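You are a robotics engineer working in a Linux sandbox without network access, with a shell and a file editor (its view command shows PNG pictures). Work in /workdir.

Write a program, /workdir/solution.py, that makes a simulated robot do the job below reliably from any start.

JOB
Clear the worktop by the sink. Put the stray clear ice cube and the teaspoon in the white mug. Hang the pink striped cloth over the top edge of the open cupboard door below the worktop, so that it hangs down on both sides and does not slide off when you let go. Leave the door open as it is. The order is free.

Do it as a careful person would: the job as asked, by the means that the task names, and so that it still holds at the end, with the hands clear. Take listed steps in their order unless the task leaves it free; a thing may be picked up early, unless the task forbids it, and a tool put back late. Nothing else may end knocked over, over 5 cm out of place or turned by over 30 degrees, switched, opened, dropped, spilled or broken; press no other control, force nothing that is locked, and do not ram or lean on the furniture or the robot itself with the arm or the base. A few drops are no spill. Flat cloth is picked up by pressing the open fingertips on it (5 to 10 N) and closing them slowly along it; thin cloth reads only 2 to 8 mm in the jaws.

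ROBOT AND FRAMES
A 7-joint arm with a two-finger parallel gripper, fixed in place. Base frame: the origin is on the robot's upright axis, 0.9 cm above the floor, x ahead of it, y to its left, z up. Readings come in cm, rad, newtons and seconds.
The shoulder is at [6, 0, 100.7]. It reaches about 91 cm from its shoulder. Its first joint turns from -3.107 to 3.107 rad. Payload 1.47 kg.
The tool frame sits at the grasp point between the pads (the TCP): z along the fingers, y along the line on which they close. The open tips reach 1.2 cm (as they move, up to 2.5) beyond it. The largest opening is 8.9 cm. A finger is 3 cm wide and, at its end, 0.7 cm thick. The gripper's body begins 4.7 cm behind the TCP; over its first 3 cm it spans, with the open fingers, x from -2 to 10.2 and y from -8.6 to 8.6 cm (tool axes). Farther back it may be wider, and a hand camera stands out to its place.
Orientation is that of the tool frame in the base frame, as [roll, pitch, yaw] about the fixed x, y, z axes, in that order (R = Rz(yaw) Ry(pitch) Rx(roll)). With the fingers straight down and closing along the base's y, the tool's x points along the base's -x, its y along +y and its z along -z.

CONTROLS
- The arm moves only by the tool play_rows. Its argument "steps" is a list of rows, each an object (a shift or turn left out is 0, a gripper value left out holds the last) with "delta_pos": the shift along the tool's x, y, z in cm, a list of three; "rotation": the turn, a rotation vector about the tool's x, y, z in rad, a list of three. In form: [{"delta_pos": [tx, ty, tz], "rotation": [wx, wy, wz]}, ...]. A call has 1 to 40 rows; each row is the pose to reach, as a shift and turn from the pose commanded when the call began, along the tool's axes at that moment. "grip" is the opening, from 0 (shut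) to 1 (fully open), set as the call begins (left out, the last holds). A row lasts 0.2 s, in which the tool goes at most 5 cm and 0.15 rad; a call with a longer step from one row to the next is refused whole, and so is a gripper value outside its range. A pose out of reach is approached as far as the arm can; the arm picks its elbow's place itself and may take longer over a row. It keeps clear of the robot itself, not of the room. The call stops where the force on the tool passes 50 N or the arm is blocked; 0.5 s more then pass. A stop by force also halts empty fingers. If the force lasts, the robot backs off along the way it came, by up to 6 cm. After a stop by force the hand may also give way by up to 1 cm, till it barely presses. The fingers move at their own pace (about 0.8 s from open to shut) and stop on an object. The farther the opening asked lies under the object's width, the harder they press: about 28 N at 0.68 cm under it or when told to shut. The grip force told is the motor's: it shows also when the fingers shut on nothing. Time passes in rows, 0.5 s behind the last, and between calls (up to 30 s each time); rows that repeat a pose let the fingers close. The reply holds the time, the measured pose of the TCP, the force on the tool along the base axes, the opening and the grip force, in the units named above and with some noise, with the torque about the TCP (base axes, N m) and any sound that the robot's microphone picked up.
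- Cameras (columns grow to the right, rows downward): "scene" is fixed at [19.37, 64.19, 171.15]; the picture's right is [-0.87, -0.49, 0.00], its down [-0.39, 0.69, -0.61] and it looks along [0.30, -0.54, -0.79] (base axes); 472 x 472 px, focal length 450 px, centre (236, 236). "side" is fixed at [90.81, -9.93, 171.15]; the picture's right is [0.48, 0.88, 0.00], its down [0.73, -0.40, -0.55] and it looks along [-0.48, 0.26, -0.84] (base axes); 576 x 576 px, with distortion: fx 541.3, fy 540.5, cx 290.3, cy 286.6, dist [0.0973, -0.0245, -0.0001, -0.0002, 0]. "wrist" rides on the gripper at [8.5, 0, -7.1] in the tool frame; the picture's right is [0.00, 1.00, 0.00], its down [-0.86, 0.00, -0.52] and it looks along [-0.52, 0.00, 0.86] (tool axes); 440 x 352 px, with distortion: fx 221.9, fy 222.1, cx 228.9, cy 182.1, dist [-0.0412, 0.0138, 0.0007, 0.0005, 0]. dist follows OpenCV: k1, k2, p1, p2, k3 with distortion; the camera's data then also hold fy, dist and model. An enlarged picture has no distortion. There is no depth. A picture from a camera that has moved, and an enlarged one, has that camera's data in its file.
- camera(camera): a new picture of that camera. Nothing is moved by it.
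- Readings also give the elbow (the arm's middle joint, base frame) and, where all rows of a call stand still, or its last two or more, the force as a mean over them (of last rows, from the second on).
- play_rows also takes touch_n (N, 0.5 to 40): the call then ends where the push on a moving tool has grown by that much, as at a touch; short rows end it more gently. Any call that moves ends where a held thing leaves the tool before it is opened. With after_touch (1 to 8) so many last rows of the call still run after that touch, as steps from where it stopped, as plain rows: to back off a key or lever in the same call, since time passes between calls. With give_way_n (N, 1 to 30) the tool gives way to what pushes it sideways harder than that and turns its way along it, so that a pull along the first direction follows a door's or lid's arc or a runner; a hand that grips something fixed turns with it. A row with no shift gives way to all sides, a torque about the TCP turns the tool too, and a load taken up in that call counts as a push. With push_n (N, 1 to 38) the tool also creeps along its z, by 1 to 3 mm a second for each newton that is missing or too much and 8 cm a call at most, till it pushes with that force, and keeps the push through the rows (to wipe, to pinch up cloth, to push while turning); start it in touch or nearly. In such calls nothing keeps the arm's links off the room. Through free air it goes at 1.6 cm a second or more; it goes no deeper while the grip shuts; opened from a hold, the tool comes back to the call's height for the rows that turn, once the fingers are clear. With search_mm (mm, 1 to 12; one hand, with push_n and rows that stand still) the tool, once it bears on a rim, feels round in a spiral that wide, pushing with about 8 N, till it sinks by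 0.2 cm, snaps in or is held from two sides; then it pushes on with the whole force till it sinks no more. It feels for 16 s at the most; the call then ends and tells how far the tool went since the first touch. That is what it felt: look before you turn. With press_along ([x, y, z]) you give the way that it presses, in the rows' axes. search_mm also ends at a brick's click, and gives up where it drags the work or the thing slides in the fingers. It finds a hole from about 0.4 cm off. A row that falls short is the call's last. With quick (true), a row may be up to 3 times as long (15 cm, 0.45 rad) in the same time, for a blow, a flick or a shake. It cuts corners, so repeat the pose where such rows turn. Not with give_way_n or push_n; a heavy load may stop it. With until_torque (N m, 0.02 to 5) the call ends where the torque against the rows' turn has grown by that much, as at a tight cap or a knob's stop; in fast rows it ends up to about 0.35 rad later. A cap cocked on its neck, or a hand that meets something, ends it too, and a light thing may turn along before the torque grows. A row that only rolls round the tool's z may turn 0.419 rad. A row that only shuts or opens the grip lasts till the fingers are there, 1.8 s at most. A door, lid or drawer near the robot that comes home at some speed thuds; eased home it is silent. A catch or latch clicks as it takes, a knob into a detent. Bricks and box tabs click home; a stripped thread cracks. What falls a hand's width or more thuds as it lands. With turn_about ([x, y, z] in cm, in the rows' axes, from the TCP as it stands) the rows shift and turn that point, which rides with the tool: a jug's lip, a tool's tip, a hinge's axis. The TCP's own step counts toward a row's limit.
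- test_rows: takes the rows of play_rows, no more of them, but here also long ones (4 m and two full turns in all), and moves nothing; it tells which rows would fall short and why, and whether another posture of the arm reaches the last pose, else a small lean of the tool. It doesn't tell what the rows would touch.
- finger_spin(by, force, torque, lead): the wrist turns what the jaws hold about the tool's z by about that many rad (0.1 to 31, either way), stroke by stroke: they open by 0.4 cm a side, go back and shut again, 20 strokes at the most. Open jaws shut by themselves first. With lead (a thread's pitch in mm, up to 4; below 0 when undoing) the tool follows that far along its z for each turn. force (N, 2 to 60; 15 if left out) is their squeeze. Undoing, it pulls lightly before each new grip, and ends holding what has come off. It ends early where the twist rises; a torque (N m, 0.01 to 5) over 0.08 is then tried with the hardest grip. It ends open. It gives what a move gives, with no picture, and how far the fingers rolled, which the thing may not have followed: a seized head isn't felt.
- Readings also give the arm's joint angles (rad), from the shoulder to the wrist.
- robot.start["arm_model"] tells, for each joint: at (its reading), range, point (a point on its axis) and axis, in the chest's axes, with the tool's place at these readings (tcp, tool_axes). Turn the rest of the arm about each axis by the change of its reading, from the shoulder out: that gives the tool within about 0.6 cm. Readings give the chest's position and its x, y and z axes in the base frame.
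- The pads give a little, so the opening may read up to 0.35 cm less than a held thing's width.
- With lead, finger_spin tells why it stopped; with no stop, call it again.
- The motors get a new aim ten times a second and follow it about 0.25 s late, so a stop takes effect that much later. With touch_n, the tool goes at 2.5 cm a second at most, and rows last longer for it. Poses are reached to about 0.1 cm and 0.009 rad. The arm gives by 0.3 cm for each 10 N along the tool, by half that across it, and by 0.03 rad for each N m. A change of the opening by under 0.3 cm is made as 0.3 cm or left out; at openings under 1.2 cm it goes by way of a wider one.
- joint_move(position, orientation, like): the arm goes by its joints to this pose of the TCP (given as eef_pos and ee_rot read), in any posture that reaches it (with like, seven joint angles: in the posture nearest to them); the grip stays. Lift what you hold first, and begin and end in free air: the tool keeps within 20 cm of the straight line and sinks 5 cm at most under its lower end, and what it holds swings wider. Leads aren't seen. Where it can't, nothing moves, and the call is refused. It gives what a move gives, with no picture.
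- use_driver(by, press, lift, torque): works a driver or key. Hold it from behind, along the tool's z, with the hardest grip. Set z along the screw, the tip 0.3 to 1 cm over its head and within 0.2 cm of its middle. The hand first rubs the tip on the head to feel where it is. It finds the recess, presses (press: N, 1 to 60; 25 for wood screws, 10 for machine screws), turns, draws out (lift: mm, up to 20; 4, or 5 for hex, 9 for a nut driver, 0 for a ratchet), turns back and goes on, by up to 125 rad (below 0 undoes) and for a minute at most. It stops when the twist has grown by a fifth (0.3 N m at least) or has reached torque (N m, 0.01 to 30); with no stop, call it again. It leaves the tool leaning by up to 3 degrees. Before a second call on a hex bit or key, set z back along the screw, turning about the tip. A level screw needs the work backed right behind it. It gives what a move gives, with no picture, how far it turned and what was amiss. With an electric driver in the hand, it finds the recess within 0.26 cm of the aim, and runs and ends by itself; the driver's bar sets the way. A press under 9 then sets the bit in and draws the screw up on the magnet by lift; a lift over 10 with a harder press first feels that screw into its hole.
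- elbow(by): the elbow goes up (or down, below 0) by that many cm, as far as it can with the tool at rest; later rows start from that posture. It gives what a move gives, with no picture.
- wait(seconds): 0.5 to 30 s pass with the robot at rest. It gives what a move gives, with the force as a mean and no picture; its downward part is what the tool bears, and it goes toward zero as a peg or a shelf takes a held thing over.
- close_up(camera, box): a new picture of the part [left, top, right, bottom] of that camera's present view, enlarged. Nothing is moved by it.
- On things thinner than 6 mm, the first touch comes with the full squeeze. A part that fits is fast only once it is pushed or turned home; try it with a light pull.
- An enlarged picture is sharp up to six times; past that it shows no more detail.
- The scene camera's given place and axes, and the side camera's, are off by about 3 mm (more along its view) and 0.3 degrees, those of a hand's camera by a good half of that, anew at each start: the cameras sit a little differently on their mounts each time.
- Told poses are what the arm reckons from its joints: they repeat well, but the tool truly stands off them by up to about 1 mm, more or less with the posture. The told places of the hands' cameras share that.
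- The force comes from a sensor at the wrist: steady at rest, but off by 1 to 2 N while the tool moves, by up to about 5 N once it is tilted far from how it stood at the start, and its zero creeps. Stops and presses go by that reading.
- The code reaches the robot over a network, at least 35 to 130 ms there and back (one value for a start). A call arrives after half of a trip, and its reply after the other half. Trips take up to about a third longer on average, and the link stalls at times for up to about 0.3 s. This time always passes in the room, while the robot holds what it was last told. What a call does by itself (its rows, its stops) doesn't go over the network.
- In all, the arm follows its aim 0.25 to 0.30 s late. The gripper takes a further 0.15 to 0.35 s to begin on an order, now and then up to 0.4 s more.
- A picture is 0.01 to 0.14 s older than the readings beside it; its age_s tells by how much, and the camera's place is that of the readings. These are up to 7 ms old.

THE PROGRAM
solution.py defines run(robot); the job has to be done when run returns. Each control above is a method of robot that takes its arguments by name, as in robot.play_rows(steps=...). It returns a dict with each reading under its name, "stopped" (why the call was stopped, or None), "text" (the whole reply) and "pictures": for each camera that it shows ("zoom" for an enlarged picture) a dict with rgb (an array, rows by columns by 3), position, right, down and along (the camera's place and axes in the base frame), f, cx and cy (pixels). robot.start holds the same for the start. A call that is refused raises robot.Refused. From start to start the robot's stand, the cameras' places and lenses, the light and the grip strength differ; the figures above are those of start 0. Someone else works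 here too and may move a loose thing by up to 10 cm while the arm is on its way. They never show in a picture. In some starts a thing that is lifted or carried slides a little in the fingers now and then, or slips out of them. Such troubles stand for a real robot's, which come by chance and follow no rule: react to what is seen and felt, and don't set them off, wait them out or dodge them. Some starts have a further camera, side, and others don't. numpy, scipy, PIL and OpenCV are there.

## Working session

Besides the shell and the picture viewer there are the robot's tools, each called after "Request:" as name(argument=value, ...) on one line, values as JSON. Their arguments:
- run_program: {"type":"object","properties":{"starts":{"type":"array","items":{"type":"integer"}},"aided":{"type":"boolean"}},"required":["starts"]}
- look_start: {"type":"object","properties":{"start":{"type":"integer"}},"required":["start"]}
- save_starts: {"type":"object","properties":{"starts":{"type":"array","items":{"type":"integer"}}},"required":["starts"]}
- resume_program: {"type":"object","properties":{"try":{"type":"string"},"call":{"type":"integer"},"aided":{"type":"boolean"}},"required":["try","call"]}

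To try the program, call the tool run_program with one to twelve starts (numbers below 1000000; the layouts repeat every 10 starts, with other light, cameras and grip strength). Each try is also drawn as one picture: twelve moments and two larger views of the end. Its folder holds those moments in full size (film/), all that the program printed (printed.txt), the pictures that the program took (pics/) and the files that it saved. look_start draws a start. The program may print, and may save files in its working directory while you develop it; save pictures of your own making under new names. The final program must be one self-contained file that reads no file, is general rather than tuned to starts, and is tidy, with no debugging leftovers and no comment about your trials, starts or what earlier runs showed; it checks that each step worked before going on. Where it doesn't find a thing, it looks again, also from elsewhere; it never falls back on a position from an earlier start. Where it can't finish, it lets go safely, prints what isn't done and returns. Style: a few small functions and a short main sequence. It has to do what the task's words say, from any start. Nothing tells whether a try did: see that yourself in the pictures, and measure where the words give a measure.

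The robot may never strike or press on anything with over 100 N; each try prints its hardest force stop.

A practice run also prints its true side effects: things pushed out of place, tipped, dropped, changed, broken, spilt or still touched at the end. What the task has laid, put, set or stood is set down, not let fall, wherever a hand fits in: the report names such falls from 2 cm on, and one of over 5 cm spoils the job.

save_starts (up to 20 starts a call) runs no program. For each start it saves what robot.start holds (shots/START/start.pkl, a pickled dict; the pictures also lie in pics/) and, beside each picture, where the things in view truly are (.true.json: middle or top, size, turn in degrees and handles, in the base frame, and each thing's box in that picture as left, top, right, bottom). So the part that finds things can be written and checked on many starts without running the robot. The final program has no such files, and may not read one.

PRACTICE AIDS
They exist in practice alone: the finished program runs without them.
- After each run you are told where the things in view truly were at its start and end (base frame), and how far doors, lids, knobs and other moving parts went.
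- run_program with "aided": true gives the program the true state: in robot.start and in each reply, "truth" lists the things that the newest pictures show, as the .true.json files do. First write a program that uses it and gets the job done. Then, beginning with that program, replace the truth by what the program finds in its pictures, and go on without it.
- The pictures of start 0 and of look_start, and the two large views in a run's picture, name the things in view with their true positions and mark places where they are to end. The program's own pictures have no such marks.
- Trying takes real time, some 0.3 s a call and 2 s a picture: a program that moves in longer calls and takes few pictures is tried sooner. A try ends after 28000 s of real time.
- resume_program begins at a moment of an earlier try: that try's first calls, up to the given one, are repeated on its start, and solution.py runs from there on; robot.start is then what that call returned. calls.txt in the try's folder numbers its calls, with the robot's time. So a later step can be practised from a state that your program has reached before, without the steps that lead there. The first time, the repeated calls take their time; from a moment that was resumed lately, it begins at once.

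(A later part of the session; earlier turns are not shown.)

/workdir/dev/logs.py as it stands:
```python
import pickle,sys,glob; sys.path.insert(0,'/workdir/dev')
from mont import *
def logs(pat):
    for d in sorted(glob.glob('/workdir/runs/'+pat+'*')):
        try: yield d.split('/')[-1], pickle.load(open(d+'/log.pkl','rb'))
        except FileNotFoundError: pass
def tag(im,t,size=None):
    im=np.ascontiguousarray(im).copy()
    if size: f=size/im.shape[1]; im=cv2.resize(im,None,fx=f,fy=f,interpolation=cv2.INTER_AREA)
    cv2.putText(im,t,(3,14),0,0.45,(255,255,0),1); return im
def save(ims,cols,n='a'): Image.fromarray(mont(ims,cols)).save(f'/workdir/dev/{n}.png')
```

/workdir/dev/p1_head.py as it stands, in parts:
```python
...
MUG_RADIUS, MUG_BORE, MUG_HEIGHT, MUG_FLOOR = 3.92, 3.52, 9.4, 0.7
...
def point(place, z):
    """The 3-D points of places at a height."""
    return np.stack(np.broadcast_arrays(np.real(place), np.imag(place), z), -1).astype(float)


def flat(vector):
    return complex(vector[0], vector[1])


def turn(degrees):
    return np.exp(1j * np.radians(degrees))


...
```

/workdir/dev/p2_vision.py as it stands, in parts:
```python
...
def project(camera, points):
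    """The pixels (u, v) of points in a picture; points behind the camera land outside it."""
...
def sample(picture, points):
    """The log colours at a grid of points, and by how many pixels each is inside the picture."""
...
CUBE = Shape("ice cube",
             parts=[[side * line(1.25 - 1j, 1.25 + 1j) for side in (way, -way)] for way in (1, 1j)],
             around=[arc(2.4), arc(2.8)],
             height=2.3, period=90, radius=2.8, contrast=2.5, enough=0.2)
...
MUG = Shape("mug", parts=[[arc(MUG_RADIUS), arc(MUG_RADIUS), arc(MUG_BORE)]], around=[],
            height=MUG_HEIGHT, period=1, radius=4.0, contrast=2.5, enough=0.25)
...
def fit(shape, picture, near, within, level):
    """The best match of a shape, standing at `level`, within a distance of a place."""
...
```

```bash
cd /workdir; cat dev/t.py | head -80; cat dev/mont.py; cat runs/005_start2/trace.txt | cut -c1-260 | head -90
```

```text
import sys,time; sys.path.insert(0,'dev')
from logs import *
exec(open('dev/p1_head.py').read()+open('dev/p2_vision.py').read())
def true(T,shape):
    t=T[shape.name]; c=flat(t['centre'])
    return (c-1.9*turn(t['yaw']) if shape is MUG else c), t['yaw']
class Top:
    def depth(s,p): return ((p-s.edge)/s.inward).real
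ims=[]
for n,L in logs('005'):
    if n[-1] in '17': continue
    T=L[0]['truth']; top=Top(); top.level=z0=T['mug']['foot_top_z'][0]; top.edge,top.inward=front_edge(L[0]['pic'],50+12j,z0)
    top.white=np.median(sample(L[0]['pic'],point(top.edge+top.inward*grid(6,4,12,0.5),z0))[0],(0,1))
    P=[e['pic'] for e in L if e['who'].startswith('door')]
    t=time.time(); d,sc=door_in(P,top)
    root=d.middle+d.inward*d.length/2; hinge=root+d.inward*3.5/(d.inward/top.inward).real
    print(n,'%.2f drop %.1f angle %.1f len %.1f'%(sc,z0-d.height,90+np.angle(d.inward/top.inward,deg=True),d.length),np.round((hinge-true(T,MUG)[0])/top.inward,1),'%.1fs'%(time.time()-t))
    for p in P:
        im=p['rgb'].copy()
        for s in (-.5,.5):
            u,v=project(p,point(d.middle+d.inward*(np.linspace(-.5,.5,12)*d.length+1j*s*DOOR_THICKNESS),d.height)); im[v.astype(int).clip(0,351),u.astype(int).clip(0,439)]=(255,255,0)
        ims.append(im[40:260,60:380])
    places=grid(68+10j,27,45,0.25)
    im=np.exp(sample(L[0]['pic'],point(places,z0))[0])-20; im[...,1]+=60*bare_worktop(L[0]['pic'],places,top); im[...,2]+=100*cloth_mask(L[0]['pic'],places,top)
    ims.append(im.clip(0,255).astype(np.uint8)[::-1,::-1])
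save(ims,4)
import pickle, numpy as np, cv2, sys
from PIL import Image
def mont(ims, cols, size=None):
    h=max(i.shape[0] for i in ims); w=max(i.shape[1] for i in ims)
    rows=(len(ims)+cols-1)//cols
    out=np.zeros((rows*h,cols*w,3),np.uint8)
    for k,i in enumerate(ims):
        if i.ndim==2: i=np.dstack([i]*3)
        out[k//cols*h:k//cols*h+i.shape[0],k%cols*w:k%cols*w+i.shape[1]]=i
    return out
if __name__=='__main__':
    for cam in ['scene','wrist','side']:
        for part in range(2):
            ims=[]
            for s in range(part*10,part*10+10):
                d=pickle.load(open(f'shots/{s}/start.pkl','rb'))
                if cam in d['pictures']:
                    im=d['pictures'][cam]['rgb'].copy(); cv2.putText(im,str(s),(5,25),0,0.8,(255,255,0),2); ims.append(im)
            Image.fromarray(mont(ims,4)).save(f'dev/m_{cam}{part}.png')
3.8  {} p=[48.41, 11.91, 131.58] r=[3.14, -0.543, -0.002] w=8.88 F=[0.0, -0.7, 0.5] j=[0.279, -0.321, 0.068, 1.548, -0.161, 1.403, 0.335]  []
pic 0 over [('ice', [71.5, 11.3, 92.2], -4.0, 0), ('mug', [62.6, 29.6, 95.6], 86.0, 0), ('tea', [59.5, 12.0, 91.6], -4.0, 0), ('bar', [72.9, -13.0, 91.0], None, None)]
pic 1 tile [('ice', [71.5, 11.3, 92.2], -4.0, 0), ('mug', [62.6, 29.6, 95.6], 86.0, 0), ('tea', [59.5, 12.0, 91.6], -4.0, 0), ('bar', [72.9, -13.0, 91.0], None, None)]
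pic 2 tile [('ice', [71.5, 11.3, 92.2], -4.0, 0), ('mug', [62.6, 29.6, 95.6], 86.0, 0), ('tea', [59.5, 12.0, 91.6], -4.0, 0), ('bar', [72.9, -13.0, 91.0], None, None)]
pic 3 tile [('ice', [71.5, 11.3, 92.2], -4.0, 0), ('mug', [62.6, 29.6, 95.6], 86.0, 0), ('tea', [59.5, 12.0, 91.6], -4.0, 0), ('bar', [72.9, -13.0, 91.0], None, None)]
pic 4 tile [('ice', [71.5, 11.3, 92.2], -4.0, 0), ('mug', [62.6, 29.6, 95.6], 86.0, 0), ('tea', [59.5, 12.0, 91.6], -4.0, 0), ('bar', [72.9, -13.0, 91.0], None, None)]
pic 5 tile [('ice', [71.5, 11.3, 92.2], -4.0, 0), ('mug', [62.6, 29.6, 95.6], 86.0, 0), ('tea', [59.5, 12.0, 91.6], -4.0, 0), ('bar', [72.9, -13.0, 91.0], None, None)]
pic 6 tile [('ice', [71.5, 11.3, 92.2], -4.0, 0), ('mug', [62.6, 29.6, 95.6], 86.0, 0), ('tea', [59.5, 12.0, 91.6], -4.0, 0), ('bar', [72.9, -13.0, 91.0], None, None)]
7.3 move<view {'grip': 1} p=[65.86, 11.46, 108.43] r=[3.14, -0.543, 0.0] w=8.88 F=[0.2, 0.0, 0.9] j=[0.222, 0.061, -0.003, 1.84, -0.173, 0.716, 0.318]  []
pic 7 cube [('ice', [71.5, 11.3, 92.2], -4.0, 0), ('mug', [62.6, 29.6, 95.6], 86.0, 0), ('tea', [59.5, 12.0, 91.6], -4.0, 0), ('bar', [72.9, -13.0, 91.0], None, None)]
9.0 move {'grip': 0.6} p=[69.72, 11.48, 100.38] r=[-3.136, -0.21, -0.066] w=5.28 F=[-0.1, 0.0, 0.2] j=[0.194, 0.442, 0.0, 1.408, -0.054, 1.089, 0.281]  []
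pic 8 precube [('ice', [71.5, 11.3, 92.2], -4.0, 0), ('mug', [62.6, 29.6, 95.6], 86.0, 0), ('tea', [59.5, 12.0, 91.6], -4.0, 0), ('bar', [72.9, -13.0, 91.0], None, None)]
12.0 move {'touch_n': 3} p=[70.87, 11.35, 95.14] r=[3.141, -0.202, -0.073] w=5.28 F=[-0.3, -0.1, 0.1] j=[0.192, 0.513, -0.003, 1.445, -0.061, 0.988, 0.291]  []
12.8 move {} p=[70.97, 11.3, 94.64] r=[3.14, -0.215, -0.065] w=5.28 F=[0.2, -0.1, 0.2] j=[0.192, 0.511, -0.005, 1.468, -0.066, 0.956, 0.284]  []
14.5 grip {'grip': 0.19101123595505617} p=[70.98, 11.28, 94.66] r=[3.14, -0.215, -0.065] w=2.61 F=[0.1, -0.2, 0.2] j=[0.192, 0.511, -0.005, 1.468, -0.066, 0.956, 0.284]  []
16.1 move {} p=[68.93, 11.34, 107.56] r=[3.14, -0.215, -0.065] w=2.61 F=[0.1, -0.1, -0.1] j=[0.199, 0.415, 0.0, 1.241, -0.059, 1.279, 0.274]  []
pic 9 heldcube [('ice', [69.5, 11.2, 105.2], -4.0, 0), ('mug', [62.6, 29.6, 95.6], 86.0, 0), ('tea', [59.5, 12.0, 91.6], -4.0, 0), ('bar', [72.9, -13.0, 91.0], None, None)]
18.1 move {} p=[61.38, 27.03, 106.89] r=[3.14, -0.21, 0.454] w=2.61 F=[0.1, -0.4, 0.0] j=[0.328, 0.318, 0.159, 1.408, -0.059, 1.211, 0.035]  []
pic 10 mugcube [('ice', [61.8, 27.2, 104.4], 26.0, 0), ('mug', [62.6, 29.6, 95.6], 86.0, 0), ('tea', [59.5, 12.0, 91.6], -4.0, 0), ('bar', [72.9, -13.0, 91.0], None, None)]
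25.1 move {'touch_n': 2} p=[62.83, 28.03, 98.43] r=[3.14, -0.21, 0.454] w=2.61 F=[-0.1, 0.1, 0.3] j=[0.333, 0.394, 0.155, 1.538, -0.075, 1.005, 0.051] stopped in row 30: the force on the tool changed by as much as was asked; the commanded pose now lies on the 
25.9 move {} p=[62.71, 27.93, 98.77] r=[3.14, -0.21, 0.454] w=2.61 F=[-0.1, -0.1, 0.1] j=[0.332, 0.387, 0.155, 1.539, -0.073, 1.011, 0.049]  []
27.2 grip {'grip': 0.36067415730337077} p=[62.71, 27.96, 98.79] r=[3.14, -0.21, 0.454] w=3.15 F=[0.5, 0.3, 0.5] j=[0.332, 0.387, 0.155, 1.538, -0.073, 1.011, 0.049]  []
28.5 move {} p=[61.24, 27.08, 106.67] r=[-3.142, -0.21, 0.454] w=3.21 F=[0.4, -0.1, 0.0] j=[0.326, 0.312, 0.161, 1.421, -0.059, 1.204, 0.037]  []
30.3 move<view {'grip': 1} p=[57.24, 26.08, 110.0] r=[-3.138, -0.543, 0.461] w=8.85 F=[0.2, -0.2, 0.6] j=[0.298, -0.068, 0.168, 1.948, 0.016, 0.719, -0.002]  []
pic 11 inmug [('ice', [63.1, 27.8, 92.9], 26.0, 0), ('mug', [62.6, 29.5, 95.6], 87.0, 0), ('tea', [59.5, 12.0, 91.6], -4.0, 0), ('bar', [72.9, -13.0, 91.0], None, None)]
32.3 move<view {'grip': 1} p=[50.92, 11.99, 108.43] r=[3.14, -0.541, 0.0] w=8.85 F=[0.0, -0.4, 0.3] j=[0.141, -0.428, 0.154, 2.32, -0.134, 0.731, 0.377]  []
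pic 12 spoon [('ice', [63.1, 27.8, 92.9], 26.0, 0), ('mug', [62.6, 29.5, 95.6], 87.0, 0), ('tea', [59.5, 12.0, 91.6], -4.0, 0), ('bar', [72.9, -13.0, 91.0], None, None)]
34.4 move {'grip': 0.3} p=[54.1, 12.42, 98.64] r=[-3.138, -0.873, -0.077] w=2.67 F=[0.0, -0.8, 0.6] j=[-0.654, -0.396, 0.829, 2.599, -0.789, -0.045, 1.143]  []
pic 13 prespoon [('ice', [63.1, 27.8, 92.9], 26.0, 0), ('mug', [62.6, 29.5, 95.6], 87.0, 0), ('tea', [59.5, 12.0, 91.6], -4.0, 0), ('bar', [72.9, -13.0, 91.0], None, None)]
35.6 move {} p=[54.07, 12.38, 95.16] r=[-3.14, -0.875, -0.068] w=2.67 F=[0.2, -0.5, 0.7] j=[-1.004, -0.475, 1.152, 2.628, -0.791, -0.216, 1.216]  []
38.8 move {'touch_n': 3} p=[54.09, 12.35, 93.66] r=[-3.138, -0.875, -0.068] w=2.67 F=[0.0, -0.6, 0.9] j=[-1.122, -0.52, 1.271, 2.641, -0.749, -0.283, 1.218] stopped in row 13: the force on the tool changed by as much as was asked; the commanded pose now lies o
39.7 move {} p=[54.08, 12.36, 93.77] r=[3.136, -0.866, -0.072] w=2.67 F=[0.2, -0.7, 0.3] j=[-1.098, -0.506, 1.253, 2.634, -0.756, -0.25, 1.222]  []
41.1 grip {'grip': 0.0} p=[54.09, 12.36, 93.77] r=[3.136, -0.868, -0.072] w=0.87 F=[0.2, -0.7, 0.4] j=[-1.098, -0.506, 1.253, 2.634, -0.754, -0.25, 1.222]  []
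42.8 move {} p=[56.06, 12.34, 101.7] r=[3.136, -0.866, -0.071] w=0.87 F=[0.3, -0.6, 0.3] j=[-0.487, -0.33, 0.679, 2.512, -0.688, 0.075, 0.995]  []
pic 14 heldspoon [('ice', [63.1, 27.8, 92.9], 26.0, 0), ('mug', [62.6, 29.5, 95.6], 87.0, 0), ('tea', [61.5, 12.0, 99.5], -3.0, 0), ('bar', [72.9, -13.0, 91.0], None, None)]
44.6 move {} p=[58.04, 12.4, 113.75] r=[3.136, -0.866, -0.071] w=0.87 F=[-0.1, -0.6, 0.3] j=[-0.136, -0.347, 0.379, 2.258, -0.365, 0.407, 0.625]  []
49.0 move {} p=[63.49, 13.06, 115.48] r=[-3.133, 0.489, -2.07] w=0.87 F=[0.1, -0.5, 0.2] j=[-0.278, 0.178, 0.405, 1.44, 0.337, 1.257, 2.126]  []
pic 15 heldspoon2 [('ice', [63.1, 27.8, 92.9], 26.0, 0), ('mug', [62.6, 29.5, 95.6], 87.0, 0), ('tea', [64.0, 13.8, 109.7], -115.0, 78), ('bar', [72.9, -13.0, 91.0], None, None)]
51.0 move {} p=[62.89, 28.37, 115.0] r=[-3.14, 0.492, -2.073] w=0.87 F=[0.4, -0.5, 0.6] j=[-0.017, 0.29, 0.471, 1.346, 0.176, 1.145, 2.443]  []
pic 16 mugspoon [('ice', [63.1, 27.8, 92.9], 26.0, 0), ('mug', [62.6, 29.5, 95.6], 87.0, 0), ('tea', [63.4, 29.1, 109.1], -117.0, 78), ('bar', [72.9, -13.0, 91.0], None, None)]
54.8 move {'touch_n': 2} p=[61.79, 26.42, 107.93] r=[3.138, 0.485, -2.084] w=0.87 F=[0.3, -0.4, 0.4] j=[-0.065, 0.204, 0.459, 1.642, 0.264, 0.953, 2.339]  []
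60.8 move {'touch_n': 1.5} p=[61.82, 26.46, 104.17] r=[3.138, 0.485, -2.073] w=0.87 F=[0.5, -0.2, 1.1] j=[-0.061, 0.22, 0.457, 1.728, 0.281, 0.859, 2.295] stopped in row 27: the force on the tool changed by as much as was asked; the commanded pose now lies on 
pic 17 touch [('ice', [63.4, 27.9, 92.9], 31.0, 0), ('mug', [62.6, 29.5, 95.6], 87.0, 0), ('tea', [62.3, 27.2, 98.4], -118.0, 78), ('bar', [72.9, -13.0, 91.0], None, None)]
62.2 grip {'grip': 0.28089887640449435} p=[61.82, 26.46, 104.16] r=[3.138, 0.485, -2.073] w=2.49 F=[0.3, -0.3, 0.7] j=[-0.061, 0.22, 0.457, 1.728, 0.281, 0.859, 2.295]  []
pic 18 rel [('ice', [64.0, 28.3, 92.9], 37.0, 0), ('mug', [62.6, 29.5, 95.6], 87.0, 0), ('tea', [63.0, 28.9, 97.5], -116.0, 60), ('bar', [72.9, -13.0, 91.0], None, None)]
63.4 move {} p=[60.91, 24.85, 107.7] r=[3.138, 0.485, -2.075] w=2.49 F=[0.3, -0.4, 0.2] j=[-0.087, 0.155, 0.447, 1.702, 0.309, 0.953, 2.279]  []
64.5 move {} p=[60.89, 24.8, 113.63] r=[3.138, 0.483, -2.075] w=2.49 F=[0.4, -0.1, 0.4] j=[-0.079, 0.161, 0.436, 1.527, 0.278, 1.114, 2.337]  []
69.6 move<view {'grip': 1} p=[57.29, 26.07, 114.96] r=[-3.138, -0.542, 0.456] w=8.88 F=[0.3, -0.4, 0.6] j=[-0.051, -0.079, 0.499, 1.808, 0.052, 0.86, -0.019]  []
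pic 19 inmug2 [('ice', [64.0, 28.3, 92.9], 37.0, 0), ('mug', [62.6, 29.5, 95.6], 87.0, 0), ('tea', [63.0, 28.9, 97.5], -116.0, 60), ('bar', [72.9, -13.0, 91.0], None, None)]
72.5 move<view {} p=[33.94, 12.46, 108.26] r=[3.14, -0.548, 1.567] w=8.88 F=[0.2, -0.2, 0.6] j=[0.169, -0.703, -0.112, 2.41, 0.48, 1.398, -1.562]  []
pic 20 door0 [('ice', [64.0, 28.3, 92.9], 37.0, 0), ('mug', [62.6, 29.5, 95.6], 87.0, 0), ('tea', [63.0, 28.9, 97.5], -116.0, 60), ('bar', [72.9, -13.0, 91.0], None, None)]
74.6 move<view {} p=[34.03, 28.07, 109.58] r=[3.136, -0.295, 1.573] w=8.88 F=[0.6, -0.1, 0.8] j=[0.223, -0.466, 0.337, 2.147, 0.415, 1.299, -1.121]  []
pic 21 door1 [('ice', [64.0, 28.3, 92.9], 37.0, 0), ('mug', [62.6, 29.5, 95.6], 87.0, 0), ('tea', [63.0, 28.9, 97.5], -116.0, 60), ('bar', [72.9, -13.0, 91.0], None, None)]
76.5 move<view {} p=[33.98, 45.42, 111.9] r=[-3.138, 0.0, 1.569] w=8.88 F=[0.3, -0.5, 0.5] j=[0.436, 0.288, 0.733, 1.314, -0.19, 1.611, -0.428]  []
pic 22 door2 [('ice', [64.0, 28.3, 92.9], 37.0, 0), ('mug', [62.6, 29.5, 95.6], 87.0, 0), ('tea', [63.0, 28.9, 97.5], -116.0, 60), ('bar', [72.9, -13.0, 91.0], None, None)]
81.9 move<view {} p=[48.42, -7.91, 125.36] r=[3.138, -0.543, 0.003] w=8.88 F=[0.2, -0.3, 0.2] j=[-0.239, -0.461, -0.005, 1.862, 0.131, 1.213, -0.262]  []
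pic 23 cloth [('ice', [64.0, 28.3, 92.9], 37.0, 0), ('mug', [62.6, 29.5, 95.6], 87.0, 0), ('tea', [63.0, 28.9, 97.5], -116.0, 60), ('bar', [72.9, -13.0, 91.0], None, None)]
86.1 move {'grip': 0.6} p=[61.86, -11.7, 102.92] r=[-3.141, -0.003, 1.478] w=5.28 F=[0.0, -0.2, 0.0] j=[-0.112, 0.328, -0.12, 1.443, 0.044, 1.372, -1.712]  []
pic 24 precloth [('ice', [64.0, 28.3, 92.9], 37.0, 0), ('mug', [62.6, 29.5, 95.6], 87.0, 0), ('tea', [63.0, 28.9, 97.5], -116.0, 60), ('bar', [72.9, -13.0, 91.0], None, None)]
87.5 move {} p=[61.8, -11.67, 94.24] r=[3.14, -0.003, 1.487] w=5.28 F=[0.0, -0.1, 0.2] j=[-0.113, 0.354, -0.11, 1.655, 0.047, 1.133, -1.724]  []
90.1 move {'touch_n': 4} p=[61.8, -11.65, 93.33] r=[-3.142, -0.003, 1.487] w=5.31 F=[-0.4, -0.1, 1.5] j=[-0.115, 0.363, -0.108, 1.67, 0.047, 1.112, -1.724] stopped in row 10: the force on the tool changed by as much as was asked; the commanded pose now lies on
91.6  {'grip': 0.6, 'push_n': 7} p=[61.84, -11.65, 93.3] r=[3.14, -0.004, 1.485] w=5.31 F=[-1.3, 0.1, 6.1] j=[-0.115, 0.365, -0.108, 1.669, 0.047, 1.11, -1.723]  []
93.9  {'grip': 0.45, 'push_n': 7} p=[61.83, -11.7, 93.48] r=[3.136, -0.002, 1.485] w=3.84 F=[-0.3, -0.1, 7.2] j=[-0.115, 0.36, -0.11, 1.67, 0.045, 1.11, -1.723]  []
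96.1  {'grip': 0.3, 'push_n': 7} p=[61.86, -11.68, 93.57] r=[3.138, -0.002, 1.485] w=2.55 F=[0.2, 0.1, 6.7] j=[-0.115, 0.361, -0.108, 1.667, 0.045, 1.114, -1.721]  []
98.4  {'grip': 0.15, 'push_n': 7} p=[61.89, -11.68, 93.59] r=[3.136, 0.005, 1.485] w=1.23 F=[-0.7, 0.3, 6.9] j=[-0.112, 0.361, -0.11, 1.667, 0.038, 1.112, -1.716]  []
104.6  {'grip': 0, 'push_n': 7} p=[61.82, -11.68, 93.57] r=[3.133, 0.002, 1.485] w=0.75 F=[-1.0, 0.1, 6.8] j=[-0.113, 0.356, -0.108, 1.674, 0.04, 1.105, -1.719]  []
106.5 move {} p=[61.76, -11.68, 98.08] r=[3.136, 0.002, 1.485] w=0.75 F=[0.0, 0.0, 0.1] j=[-0.115, 0.328, -0.108, 1.583, 0.035, 1.229, -1.714]  []
pic 25 lift [('ice', [64.0, 28.3, 92.9], 37.0, 0), ('mug', [62.6, 29.5, 95.6], 87.0, 0), ('tea', [63.0, 28.9, 97.5], -116.0, 60), ('bar', [70.7, -12.9, 91.9], None, None)]
108.8 move {} p=[57.87, -11.71, 112.89] r=[3.136, 0.002, 1.485] w=0.75 F=[0.1, -0.1, -0.3] j=[-0.133, 0.225, -0.108, 1.299, 0.023, 1.614, -1.723]  []
pic 26 lift2 [('ice', [64.0, 28.3, 92.9], 37.0, 0), ('mug', [62.6, 29.5, 95.6], 87.0, 0), ('tea', [63.0, 28.9, 97.5], -116.0, 60), ('bar', [60.2, -11.8, 99.4], None, None)]
110.8 move {} p=[57.83, -11.7, 120.94] r=[3.136, 0.002, 1.485] w=0.75 F=[-0.1, -0.1, -0.4] j=[-0.164, 0.419, -0.106, 0.761, 0.045, 1.957, -1.73]  []
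pic 27 lift3 [('ice', [64.0, 28.3, 92.9], 37.0, 0), ('mug', [62.6, 29.5, 95.6], 87.0, 0), ('tea', [63.0, 28.9, 97.5], -116.0, 60), ('bar', [58.5, -12.4, 106.3], None, None)]
113.3 move {} p=[57.75, -16.71, 105.9] r=[3.142, 0.002, 1.485] w=0.75 F=[0.2, -0.2, -0.1] j=[-0.202, 0.229, -0.127, 1.494, 0.028, 1.419, -1.815]  []
pic 28 lift4 [('ice', [64.0, 28.3, 92.9], 37.0, 0), ('mug', [62.6, 29.5, 95.6], 87.0, 0), ('tea', [63.0, 28.9, 97.5], -116.0, 60), ('bar', [58.1, -15.6, 94.7], None, None)]
115.7 move {} p=[57.78, -6.71, 115.89] r=[3.14, 0.002, 1.485] w=0.75 F=[0.1, -0.1, -0.5] j=[-0.086, 0.229, -0.052, 1.201, 0.01, 1.71, -1.621]  []
pic 29 lift5 [('ice', [64.0, 28.3, 92.9], 37.0, 0), ('mug', [62.6, 29.5, 95.6], 87.0, 0), ('tea', [63.0, 28.9, 97.5], -116.0, 60), ('bar', [58.6, -7.8, 101.6], None, None)]
```

View /workdir/start0/pics/000_scene.png

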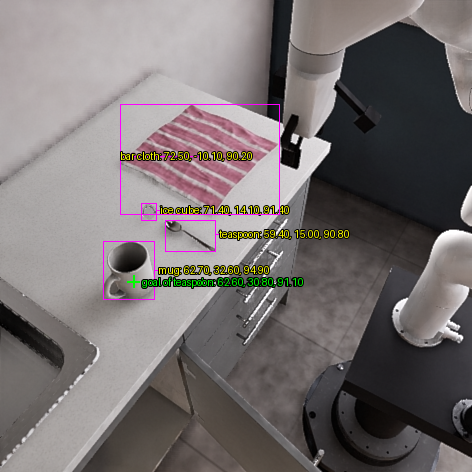

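```bash
cd /workdir; cat > dev/t.py <<'EOF'
import sys,time; sys.path.insert(0,'dev')
from logs import *
ims=[]
for lab in ('inmug','inmug2','touch'):
  for n,L in logs('005'):
    if n[-1] in '17': continue
    for e in L:
        if e['who']==lab: ims.append(tag(e['pic']['rgb'],n[-1]+lab,300))
save(ims,6)
print(L[1]['pic']['rgb'].shape,{k:v for k,v in L[1]['pic'].items() if k!='rgb'})
EOF
python3 dev/t.py
```

```text
(351, 440, 3) {'position': array([ 51.91,  11.94, 141.96]), 'right': array([-0.0013, -1.    , -0.0019]), 'down': array([-1.    ,  0.0013, -0.0022]), 'along': array([ 0.0022,  0.0019, -1.    ]), 'f': 590.4, 'cx': 629.8, 'cy': 500.6, 'age_s': 0.042}
```

View /workdir/dev/a.png

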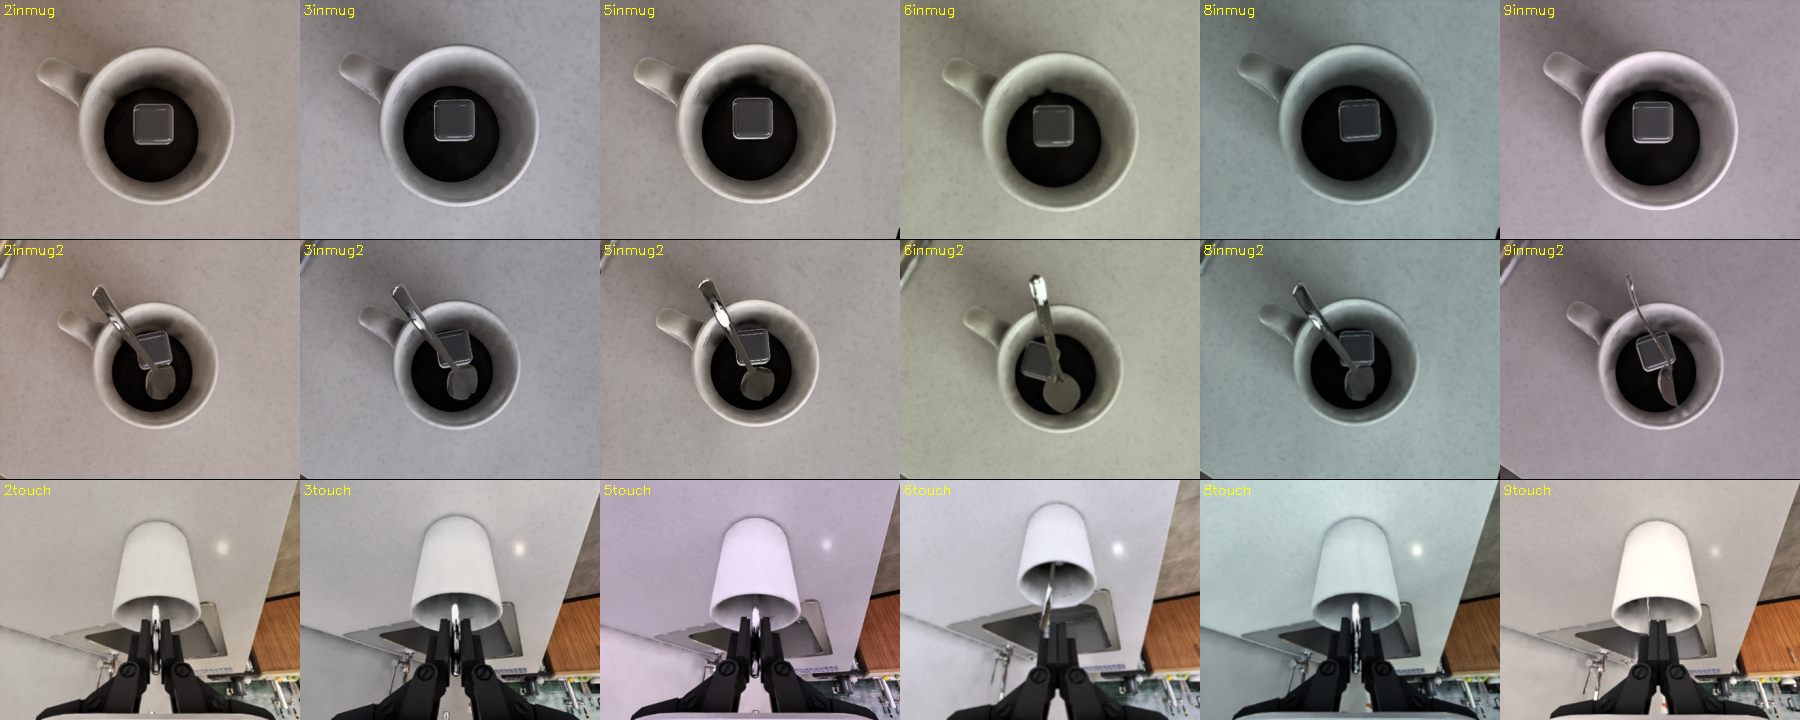

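```bash
cd /workdir; for s in 6 9 1; do echo == $s; grep -n -A16 "prespoon" runs/005_start$s/trace.txt | sed -e 's/j=\[[^]]*\]//' -e "s/('ice[^)]*), //; s/('mug[^)]*), //; s/, ('bar[^)]*)//" | cut -c1-250 | head -18; done
```

```text
== 6
29:pic 13 prespoon [('tea', [60.1, 13.1, 91.9], -5.0, 0)]
30-35.4 move {} p=[54.75, 13.58, 95.34] r=[-3.138, -0.876, -0.091] w=2.68 F=[0.4, -0.1, 0.1]   []
31-38.4 move {'touch_n': 3} p=[54.68, 13.54, 93.89] r=[-3.138, -0.876, -0.089] w=2.68 F=[-0.2, 0.0, 0.7]  stopped in row 12: the force on the tool changed by as much as was asked; the commanded pose now lies on the r []
32-39.3 move {} p=[54.67, 13.59, 93.99] r=[3.133, -0.865, -0.08] w=2.68 F=[0.1, 0.2, 0.0]   []
33-40.7 grip {'grip': 0.0} p=[54.68, 13.58, 93.99] r=[3.135, -0.865, -0.082] w=0.88 F=[0.3, 0.1, 0.1]   []
34-42.3 move {} p=[56.63, 13.59, 101.97] r=[3.133, -0.864, -0.082] w=0.88 F=[0.1, 0.2, -0.6]   []
35-pic 14 heldspoon [('tea', [62.1, 13.2, 99.9], -5.0, 0)]
36-44.2 move {} p=[58.59, 13.59, 114.04] r=[3.133, -0.864, -0.082] w=0.88 F=[0.1, 0.2, -0.6]   []
37-48.7 move {} p=[63.99, 14.21, 115.64] r=[3.14, 0.496, -2.068] w=0.88 F=[0.2, 0.1, -0.4]   []
38-pic 15 heldspoon2 [('tea', [64.5, 15.0, 109.8], -119.0, 78)]
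39-50.6 move {} p=[63.96, 29.53, 115.08] r=[-3.129, 0.489, -2.061] w=0.88 F=[0.7, -0.1, -0.2]   []
40-pic 16 mugspoon [('tea', [64.5, 30.3, 109.2], -116.0, 78)]
41-54.2 move {'touch_n': 2} p=[62.88, 27.69, 108.13] r=[3.133, 0.484, -2.07] w=0.88 F=[0.5, 0.0, -0.2]   []
42-55.1 move {'touch_n': 1.5} p=[62.89, 27.7, 107.81] r=[3.133, 0.484, -2.07] w=0.0 F=[0.2, 0.3, -0.2]  stopped in row 3: the held thing left the tool; the commanded pose is now the measured one []
43-pic 17 touch [('tea', [64.4, 29.6, 97.5], -138.0, 129)]
44-56.7 grip {'grip': 0.28089887640449435} p=[62.89, 27.7, 107.8] r=[3.133, 0.484, -2.07] w=2.48 F=[0.1, 0.1, -0.1]   []
45-pic 18 rel [('tea', [64.4, 29.6, 97.5], -138.0, 129)]
== 9
28:pic 13 prespoon [('tea', [58.1, 12.8, 91.0], -7.0, 0)]
29-32.7 move {} p=[52.71, 13.43, 94.55] r=[-3.141, -0.878, -0.12] w=2.65 F=[0.0, -0.3, -0.2]   []
30-35.8 move {'touch_n': 3} p=[52.71, 13.48, 93.12] r=[3.138, -0.873, -0.122] w=2.65 F=[-0.1, -0.3, 0.5]  stopped in row 12: the force on the tool changed by as much as was asked; the commanded pose now lies on the r []
31-36.5 move {} p=[52.72, 13.53, 93.21] r=[3.138, -0.873, -0.12] w=2.65 F=[0.1, -0.4, -0.1]   []
32-37.9 grip {'grip': 0.0} p=[52.71, 13.54, 93.22] r=[3.138, -0.873, -0.12] w=0.88 F=[0.3, -0.1, 0.2]   []
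33-39.5 move {} p=[54.72, 13.41, 101.22] r=[3.14, -0.871, -0.124] w=0.88 F=[0.1, -0.2, -0.4]   []
34-pic 14 heldspoon [('tea', [60.1, 12.8, 99.0], -7.0, 1)]
35-41.1 move {} p=[56.7, 13.47, 113.2] r=[3.138, -0.871, -0.121] w=0.88 F=[0.1, -0.6, -0.6]   []
36-45.5 move {} p=[62.08, 14.04, 114.86] r=[3.135, 0.492, -2.061] w=0.88 F=[0.2, -0.1, -0.4]   []
37-pic 15 heldspoon2 [('tea', [62.5, 15.0, 109.1], -121.0, 78)]
38-47.5 move {} p=[62.19, 29.24, 114.29] r=[-3.136, 0.489, -2.061] w=0.88 F=[0.4, 0.1, -0.1]   []
39-pic 16 mugspoon [('tea', [62.7, 30.1, 108.5], -119.0, 78)]
40-51.0 move {'touch_n': 2} p=[61.17, 26.99, 107.32] r=[-3.136, 0.489, -2.063] w=0.88 F=[0.0, 0.2, -0.1]   []
41-56.6 move {'touch_n': 1.5} p=[61.04, 27.19, 103.44] r=[3.141, 0.485, -2.059] w=0.0 F=[0.2, -0.2, -0.2]  stopped in row 26: the held thing left the tool; the commanded pose is now the measured one []
42-pic 17 touch [('tea', [62.8, 28.9, 96.9], -133.0, 89)]
43-57.8 grip {'grip': 0.28089887640449435} p=[61.06, 27.17, 103.47] r=[3.141, 0.487, -2.059] w=2.48 F=[0.2, 0.0, -0.1]   []
44-pic 18 rel [('tea', [62.8, 28.9, 96.9], -133.0, 89)]
== 1
28:pic 13 prespoon [('tea', [55.4, 17.4, 92.3], -1.0, 0)]
29-31.6 move {} p=[50.01, 17.54, 95.77] r=[3.138, -0.872, -0.018] w=2.64 F=[0.0, -0.6, 0.7]   []
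30-34.6 move {'touch_n': 3} p=[49.93, 17.51, 94.3] r=[-3.141, -0.876, -0.014] w=2.64 F=[-0.6, -1.0, 1.7]  stopped in row 12: the force on the tool changed by as much as was asked; the commanded pose now lies on the r []
31-35.4 move {} p=[49.92, 17.48, 94.42] r=[-3.141, -0.876, -0.015] w=2.64 F=[-0.3, -0.7, 0.9]   []
32-36.8 grip {'grip': 0.0} p=[49.93, 17.49, 94.5] r=[-3.14, -0.878, -0.017] w=0.0 F=[-0.2, -1.0, 3.6]  stopped in row 1: the held thing left the tool; the commanded pose is now the measured one []
33-38.3 move {} p=[51.93, 17.51, 102.5] r=[-3.14, -0.875, -0.016] w=0.0 F=[0.1, -0.4, 1.0]   []
34-pic 14 heldspoon [('tea', [55.7, 17.9, 92.3], 0.0, 5)]
35-39.5 move<view {'grip': 1} p=[47.08, 17.84, 108.96] r=[-3.138, -0.545, -0.003] w=8.29 F=[-0.2, -0.4, 0.0]   []
36-pic 15 spoon [('tea', [55.7, 17.9, 92.3], 0.0, 5)]
37-41.5 move {'grip': 0.3} p=[50.29, 17.91, 99.28] r=[3.14, -0.873, 0.003] w=2.67 F=[-0.3, -0.7, 1.3]   []
38:pic 16 prespoon [('tea', [55.7, 17.9, 92.3], 0.0, 5)]
39-42.5 move {} p=[50.25, 17.86, 95.76] r=[3.138, -0.873, 0.003] w=2.67 F=[0.0, -0.7, 1.0]   []
40-45.4 move {'touch_n': 3} p=[50.27, 17.91, 94.31] r=[3.14, -0.873, 0.003] w=2.64 F=[-0.7, -1.0, 1.8]  stopped in row 12: the force on the tool changed by as much as was asked; the commanded pose now lies on the r []
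41-46.2 move {} p=[50.27, 17.92, 94.4] r=[3.14, -0.873, 0.003] w=2.67 F=[-0.4, -0.7, 0.9]   []
42-47.5 grip {'grip': 0.0} p=[50.24, 17.97, 94.42] r=[3.141, -0.873, -0.004] w=0.87 F=[-0.6, -0.8, 1.7]   []
43-49.2 move {} p=[52.25, 17.88, 102.32] r=[3.14, -0.871, -0.003] w=0.0 F=[-0.4, -0.8, 0.9]  stopped in row 5: the held thing left the tool; the commanded pose is now the measured one []
44-pic 17 heldspoon [('tea', [55.0, 17.9, 92.3], 0.0, 5)]
45-50.5 move<view {'grip': 1} p=[46.32, 17.87, 109.06] r=[-3.14, -0.546, 0.0] w=8.87 F=[0.2, -0.4, 0.5]   []
```

```bash
cd /workdir; cat > dev/t.py <<'EOF'
import sys,time; sys.path.insert(0,'dev')
from logs import *
exec(open('dev/p1_head.py').read()+open('dev/p2_vision.py').read())
def true(T,shape):
    t=T[shape.name]; c=flat(t['centre'])
    return (c-1.9*turn(t['yaw']) if shape is MUG else c), t['yaw']
def handle_over_rim(picture,mug,level):
    ring=mug.place+np.arange(2.7,4.4,0.1)[:,None]*turn(np.arange(0,364,1))
    g=cv2.GaussianBlur(sample(picture,point(ring,level+MUG_HEIGHT))[0].mean(2),(0,0),0.8)
    return np.median(np.abs(g[:,3:]-g[:,:-3]).max(1))
for n,L in logs('005'):
    z0=L[0]['truth']['mug']['foot_top_z'][0]
    out=n[-1]
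    for e in L:
        if e['who'] in('inmug','inmug2') or (e['who']=='tile' and e is L[4]) or e is L[1]:
            m,_=true(e['truth'],MUG)
            u,v=project(e['pic'],point(m,z0+9))
            if not(30<u<410 and 30<v<320): continue
            mug=fit(MUG,e['pic'],m,3,z0)
            c=fit(CUBE._replace(around=[]),e['pic'],mug.place,2.3,z0+MUG_FLOOR)
            out+=' | %s mug %.2f/%.1f cube %.2f/%.1f h %.2f'%(e['who'],mug.score,abs(mug.place-m),c.score,abs(c.place-true(e['truth'],CUBE)[0]),handle_over_rim(e['pic'],mug,z0))
        if e['who']=='touch':
            m,_=true(e['truth'],MUG); mug=fit(MUG,e['pic'],m,3,z0); f=fit(MUG,e['pic'],m+7j,3,z0)
            out+=' | touch %.2f/%.1f false %.2f'%(mug.score,abs(mug.place-m),f.score)
    print(out)
EOF
python3 dev/t.py
```

```text
1 | tile mug 0.64/0.2 cube 0.31/18.7 h 0.47 | inmug mug 0.74/0.3 cube 0.67/0.5 h 0.17
2 | tile mug 0.30/0.3 cube 0.41/20.6 h 0.78 | inmug mug 0.69/0.3 cube 0.65/0.2 h 0.08 | touch 0.41/1.0 false 0.17 | inmug2 mug 0.66/0.3 cube 0.54/0.2 h 0.57
3 | tile mug 0.60/0.2 cube 0.35/20.4 h 0.31 | inmug mug 0.71/0.1 cube 0.63/0.2 h 0.10 | touch 0.31/0.7 false 0.20 | inmug2 mug 0.67/0.1 cube 0.57/0.2 h 0.65
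5 | tile mug 0.61/0.5 cube 0.36/20.3 h 0.56 | inmug mug 0.77/0.1 cube 0.66/0.3 h 0.10 | touch 0.45/0.4 false 0.15 | inmug2 mug 0.74/0.1 cube 0.60/0.1 h 0.82
6 | tile mug 0.27/0.3 cube 0.38/20.3 h 0.82 | inmug mug 0.65/0.4 cube 0.66/0.3 h 0.10 | touch 0.44/1.0 false 0.27 | inmug2 mug 0.64/0.5 cube 0.41/3.5 h 0.54
7 | tile mug 0.61/0.2 cube 0.40/18.6 h 0.43 | inmug mug 0.66/0.3 cube 0.59/0.3 h 0.08
8 | tile mug 0.58/0.1 cube 0.36/20.5 h 0.34 | inmug mug 0.65/0.2 cube 0.71/0.1 h 0.09 | touch 0.44/0.7 false 0.17 | inmug2 mug 0.61/0.2 cube 0.57/0.1 h 0.68
9 | tile mug 0.42/0.1 cube 0.39/20.2 h 0.84 | inmug mug 0.76/0.3 cube 0.68/0.0 h 0.09 | touch 0.50/1.1 false 0.15 | inmug2 mug 0.77/0.2 cube 0.62/0.3 h 0.30
```

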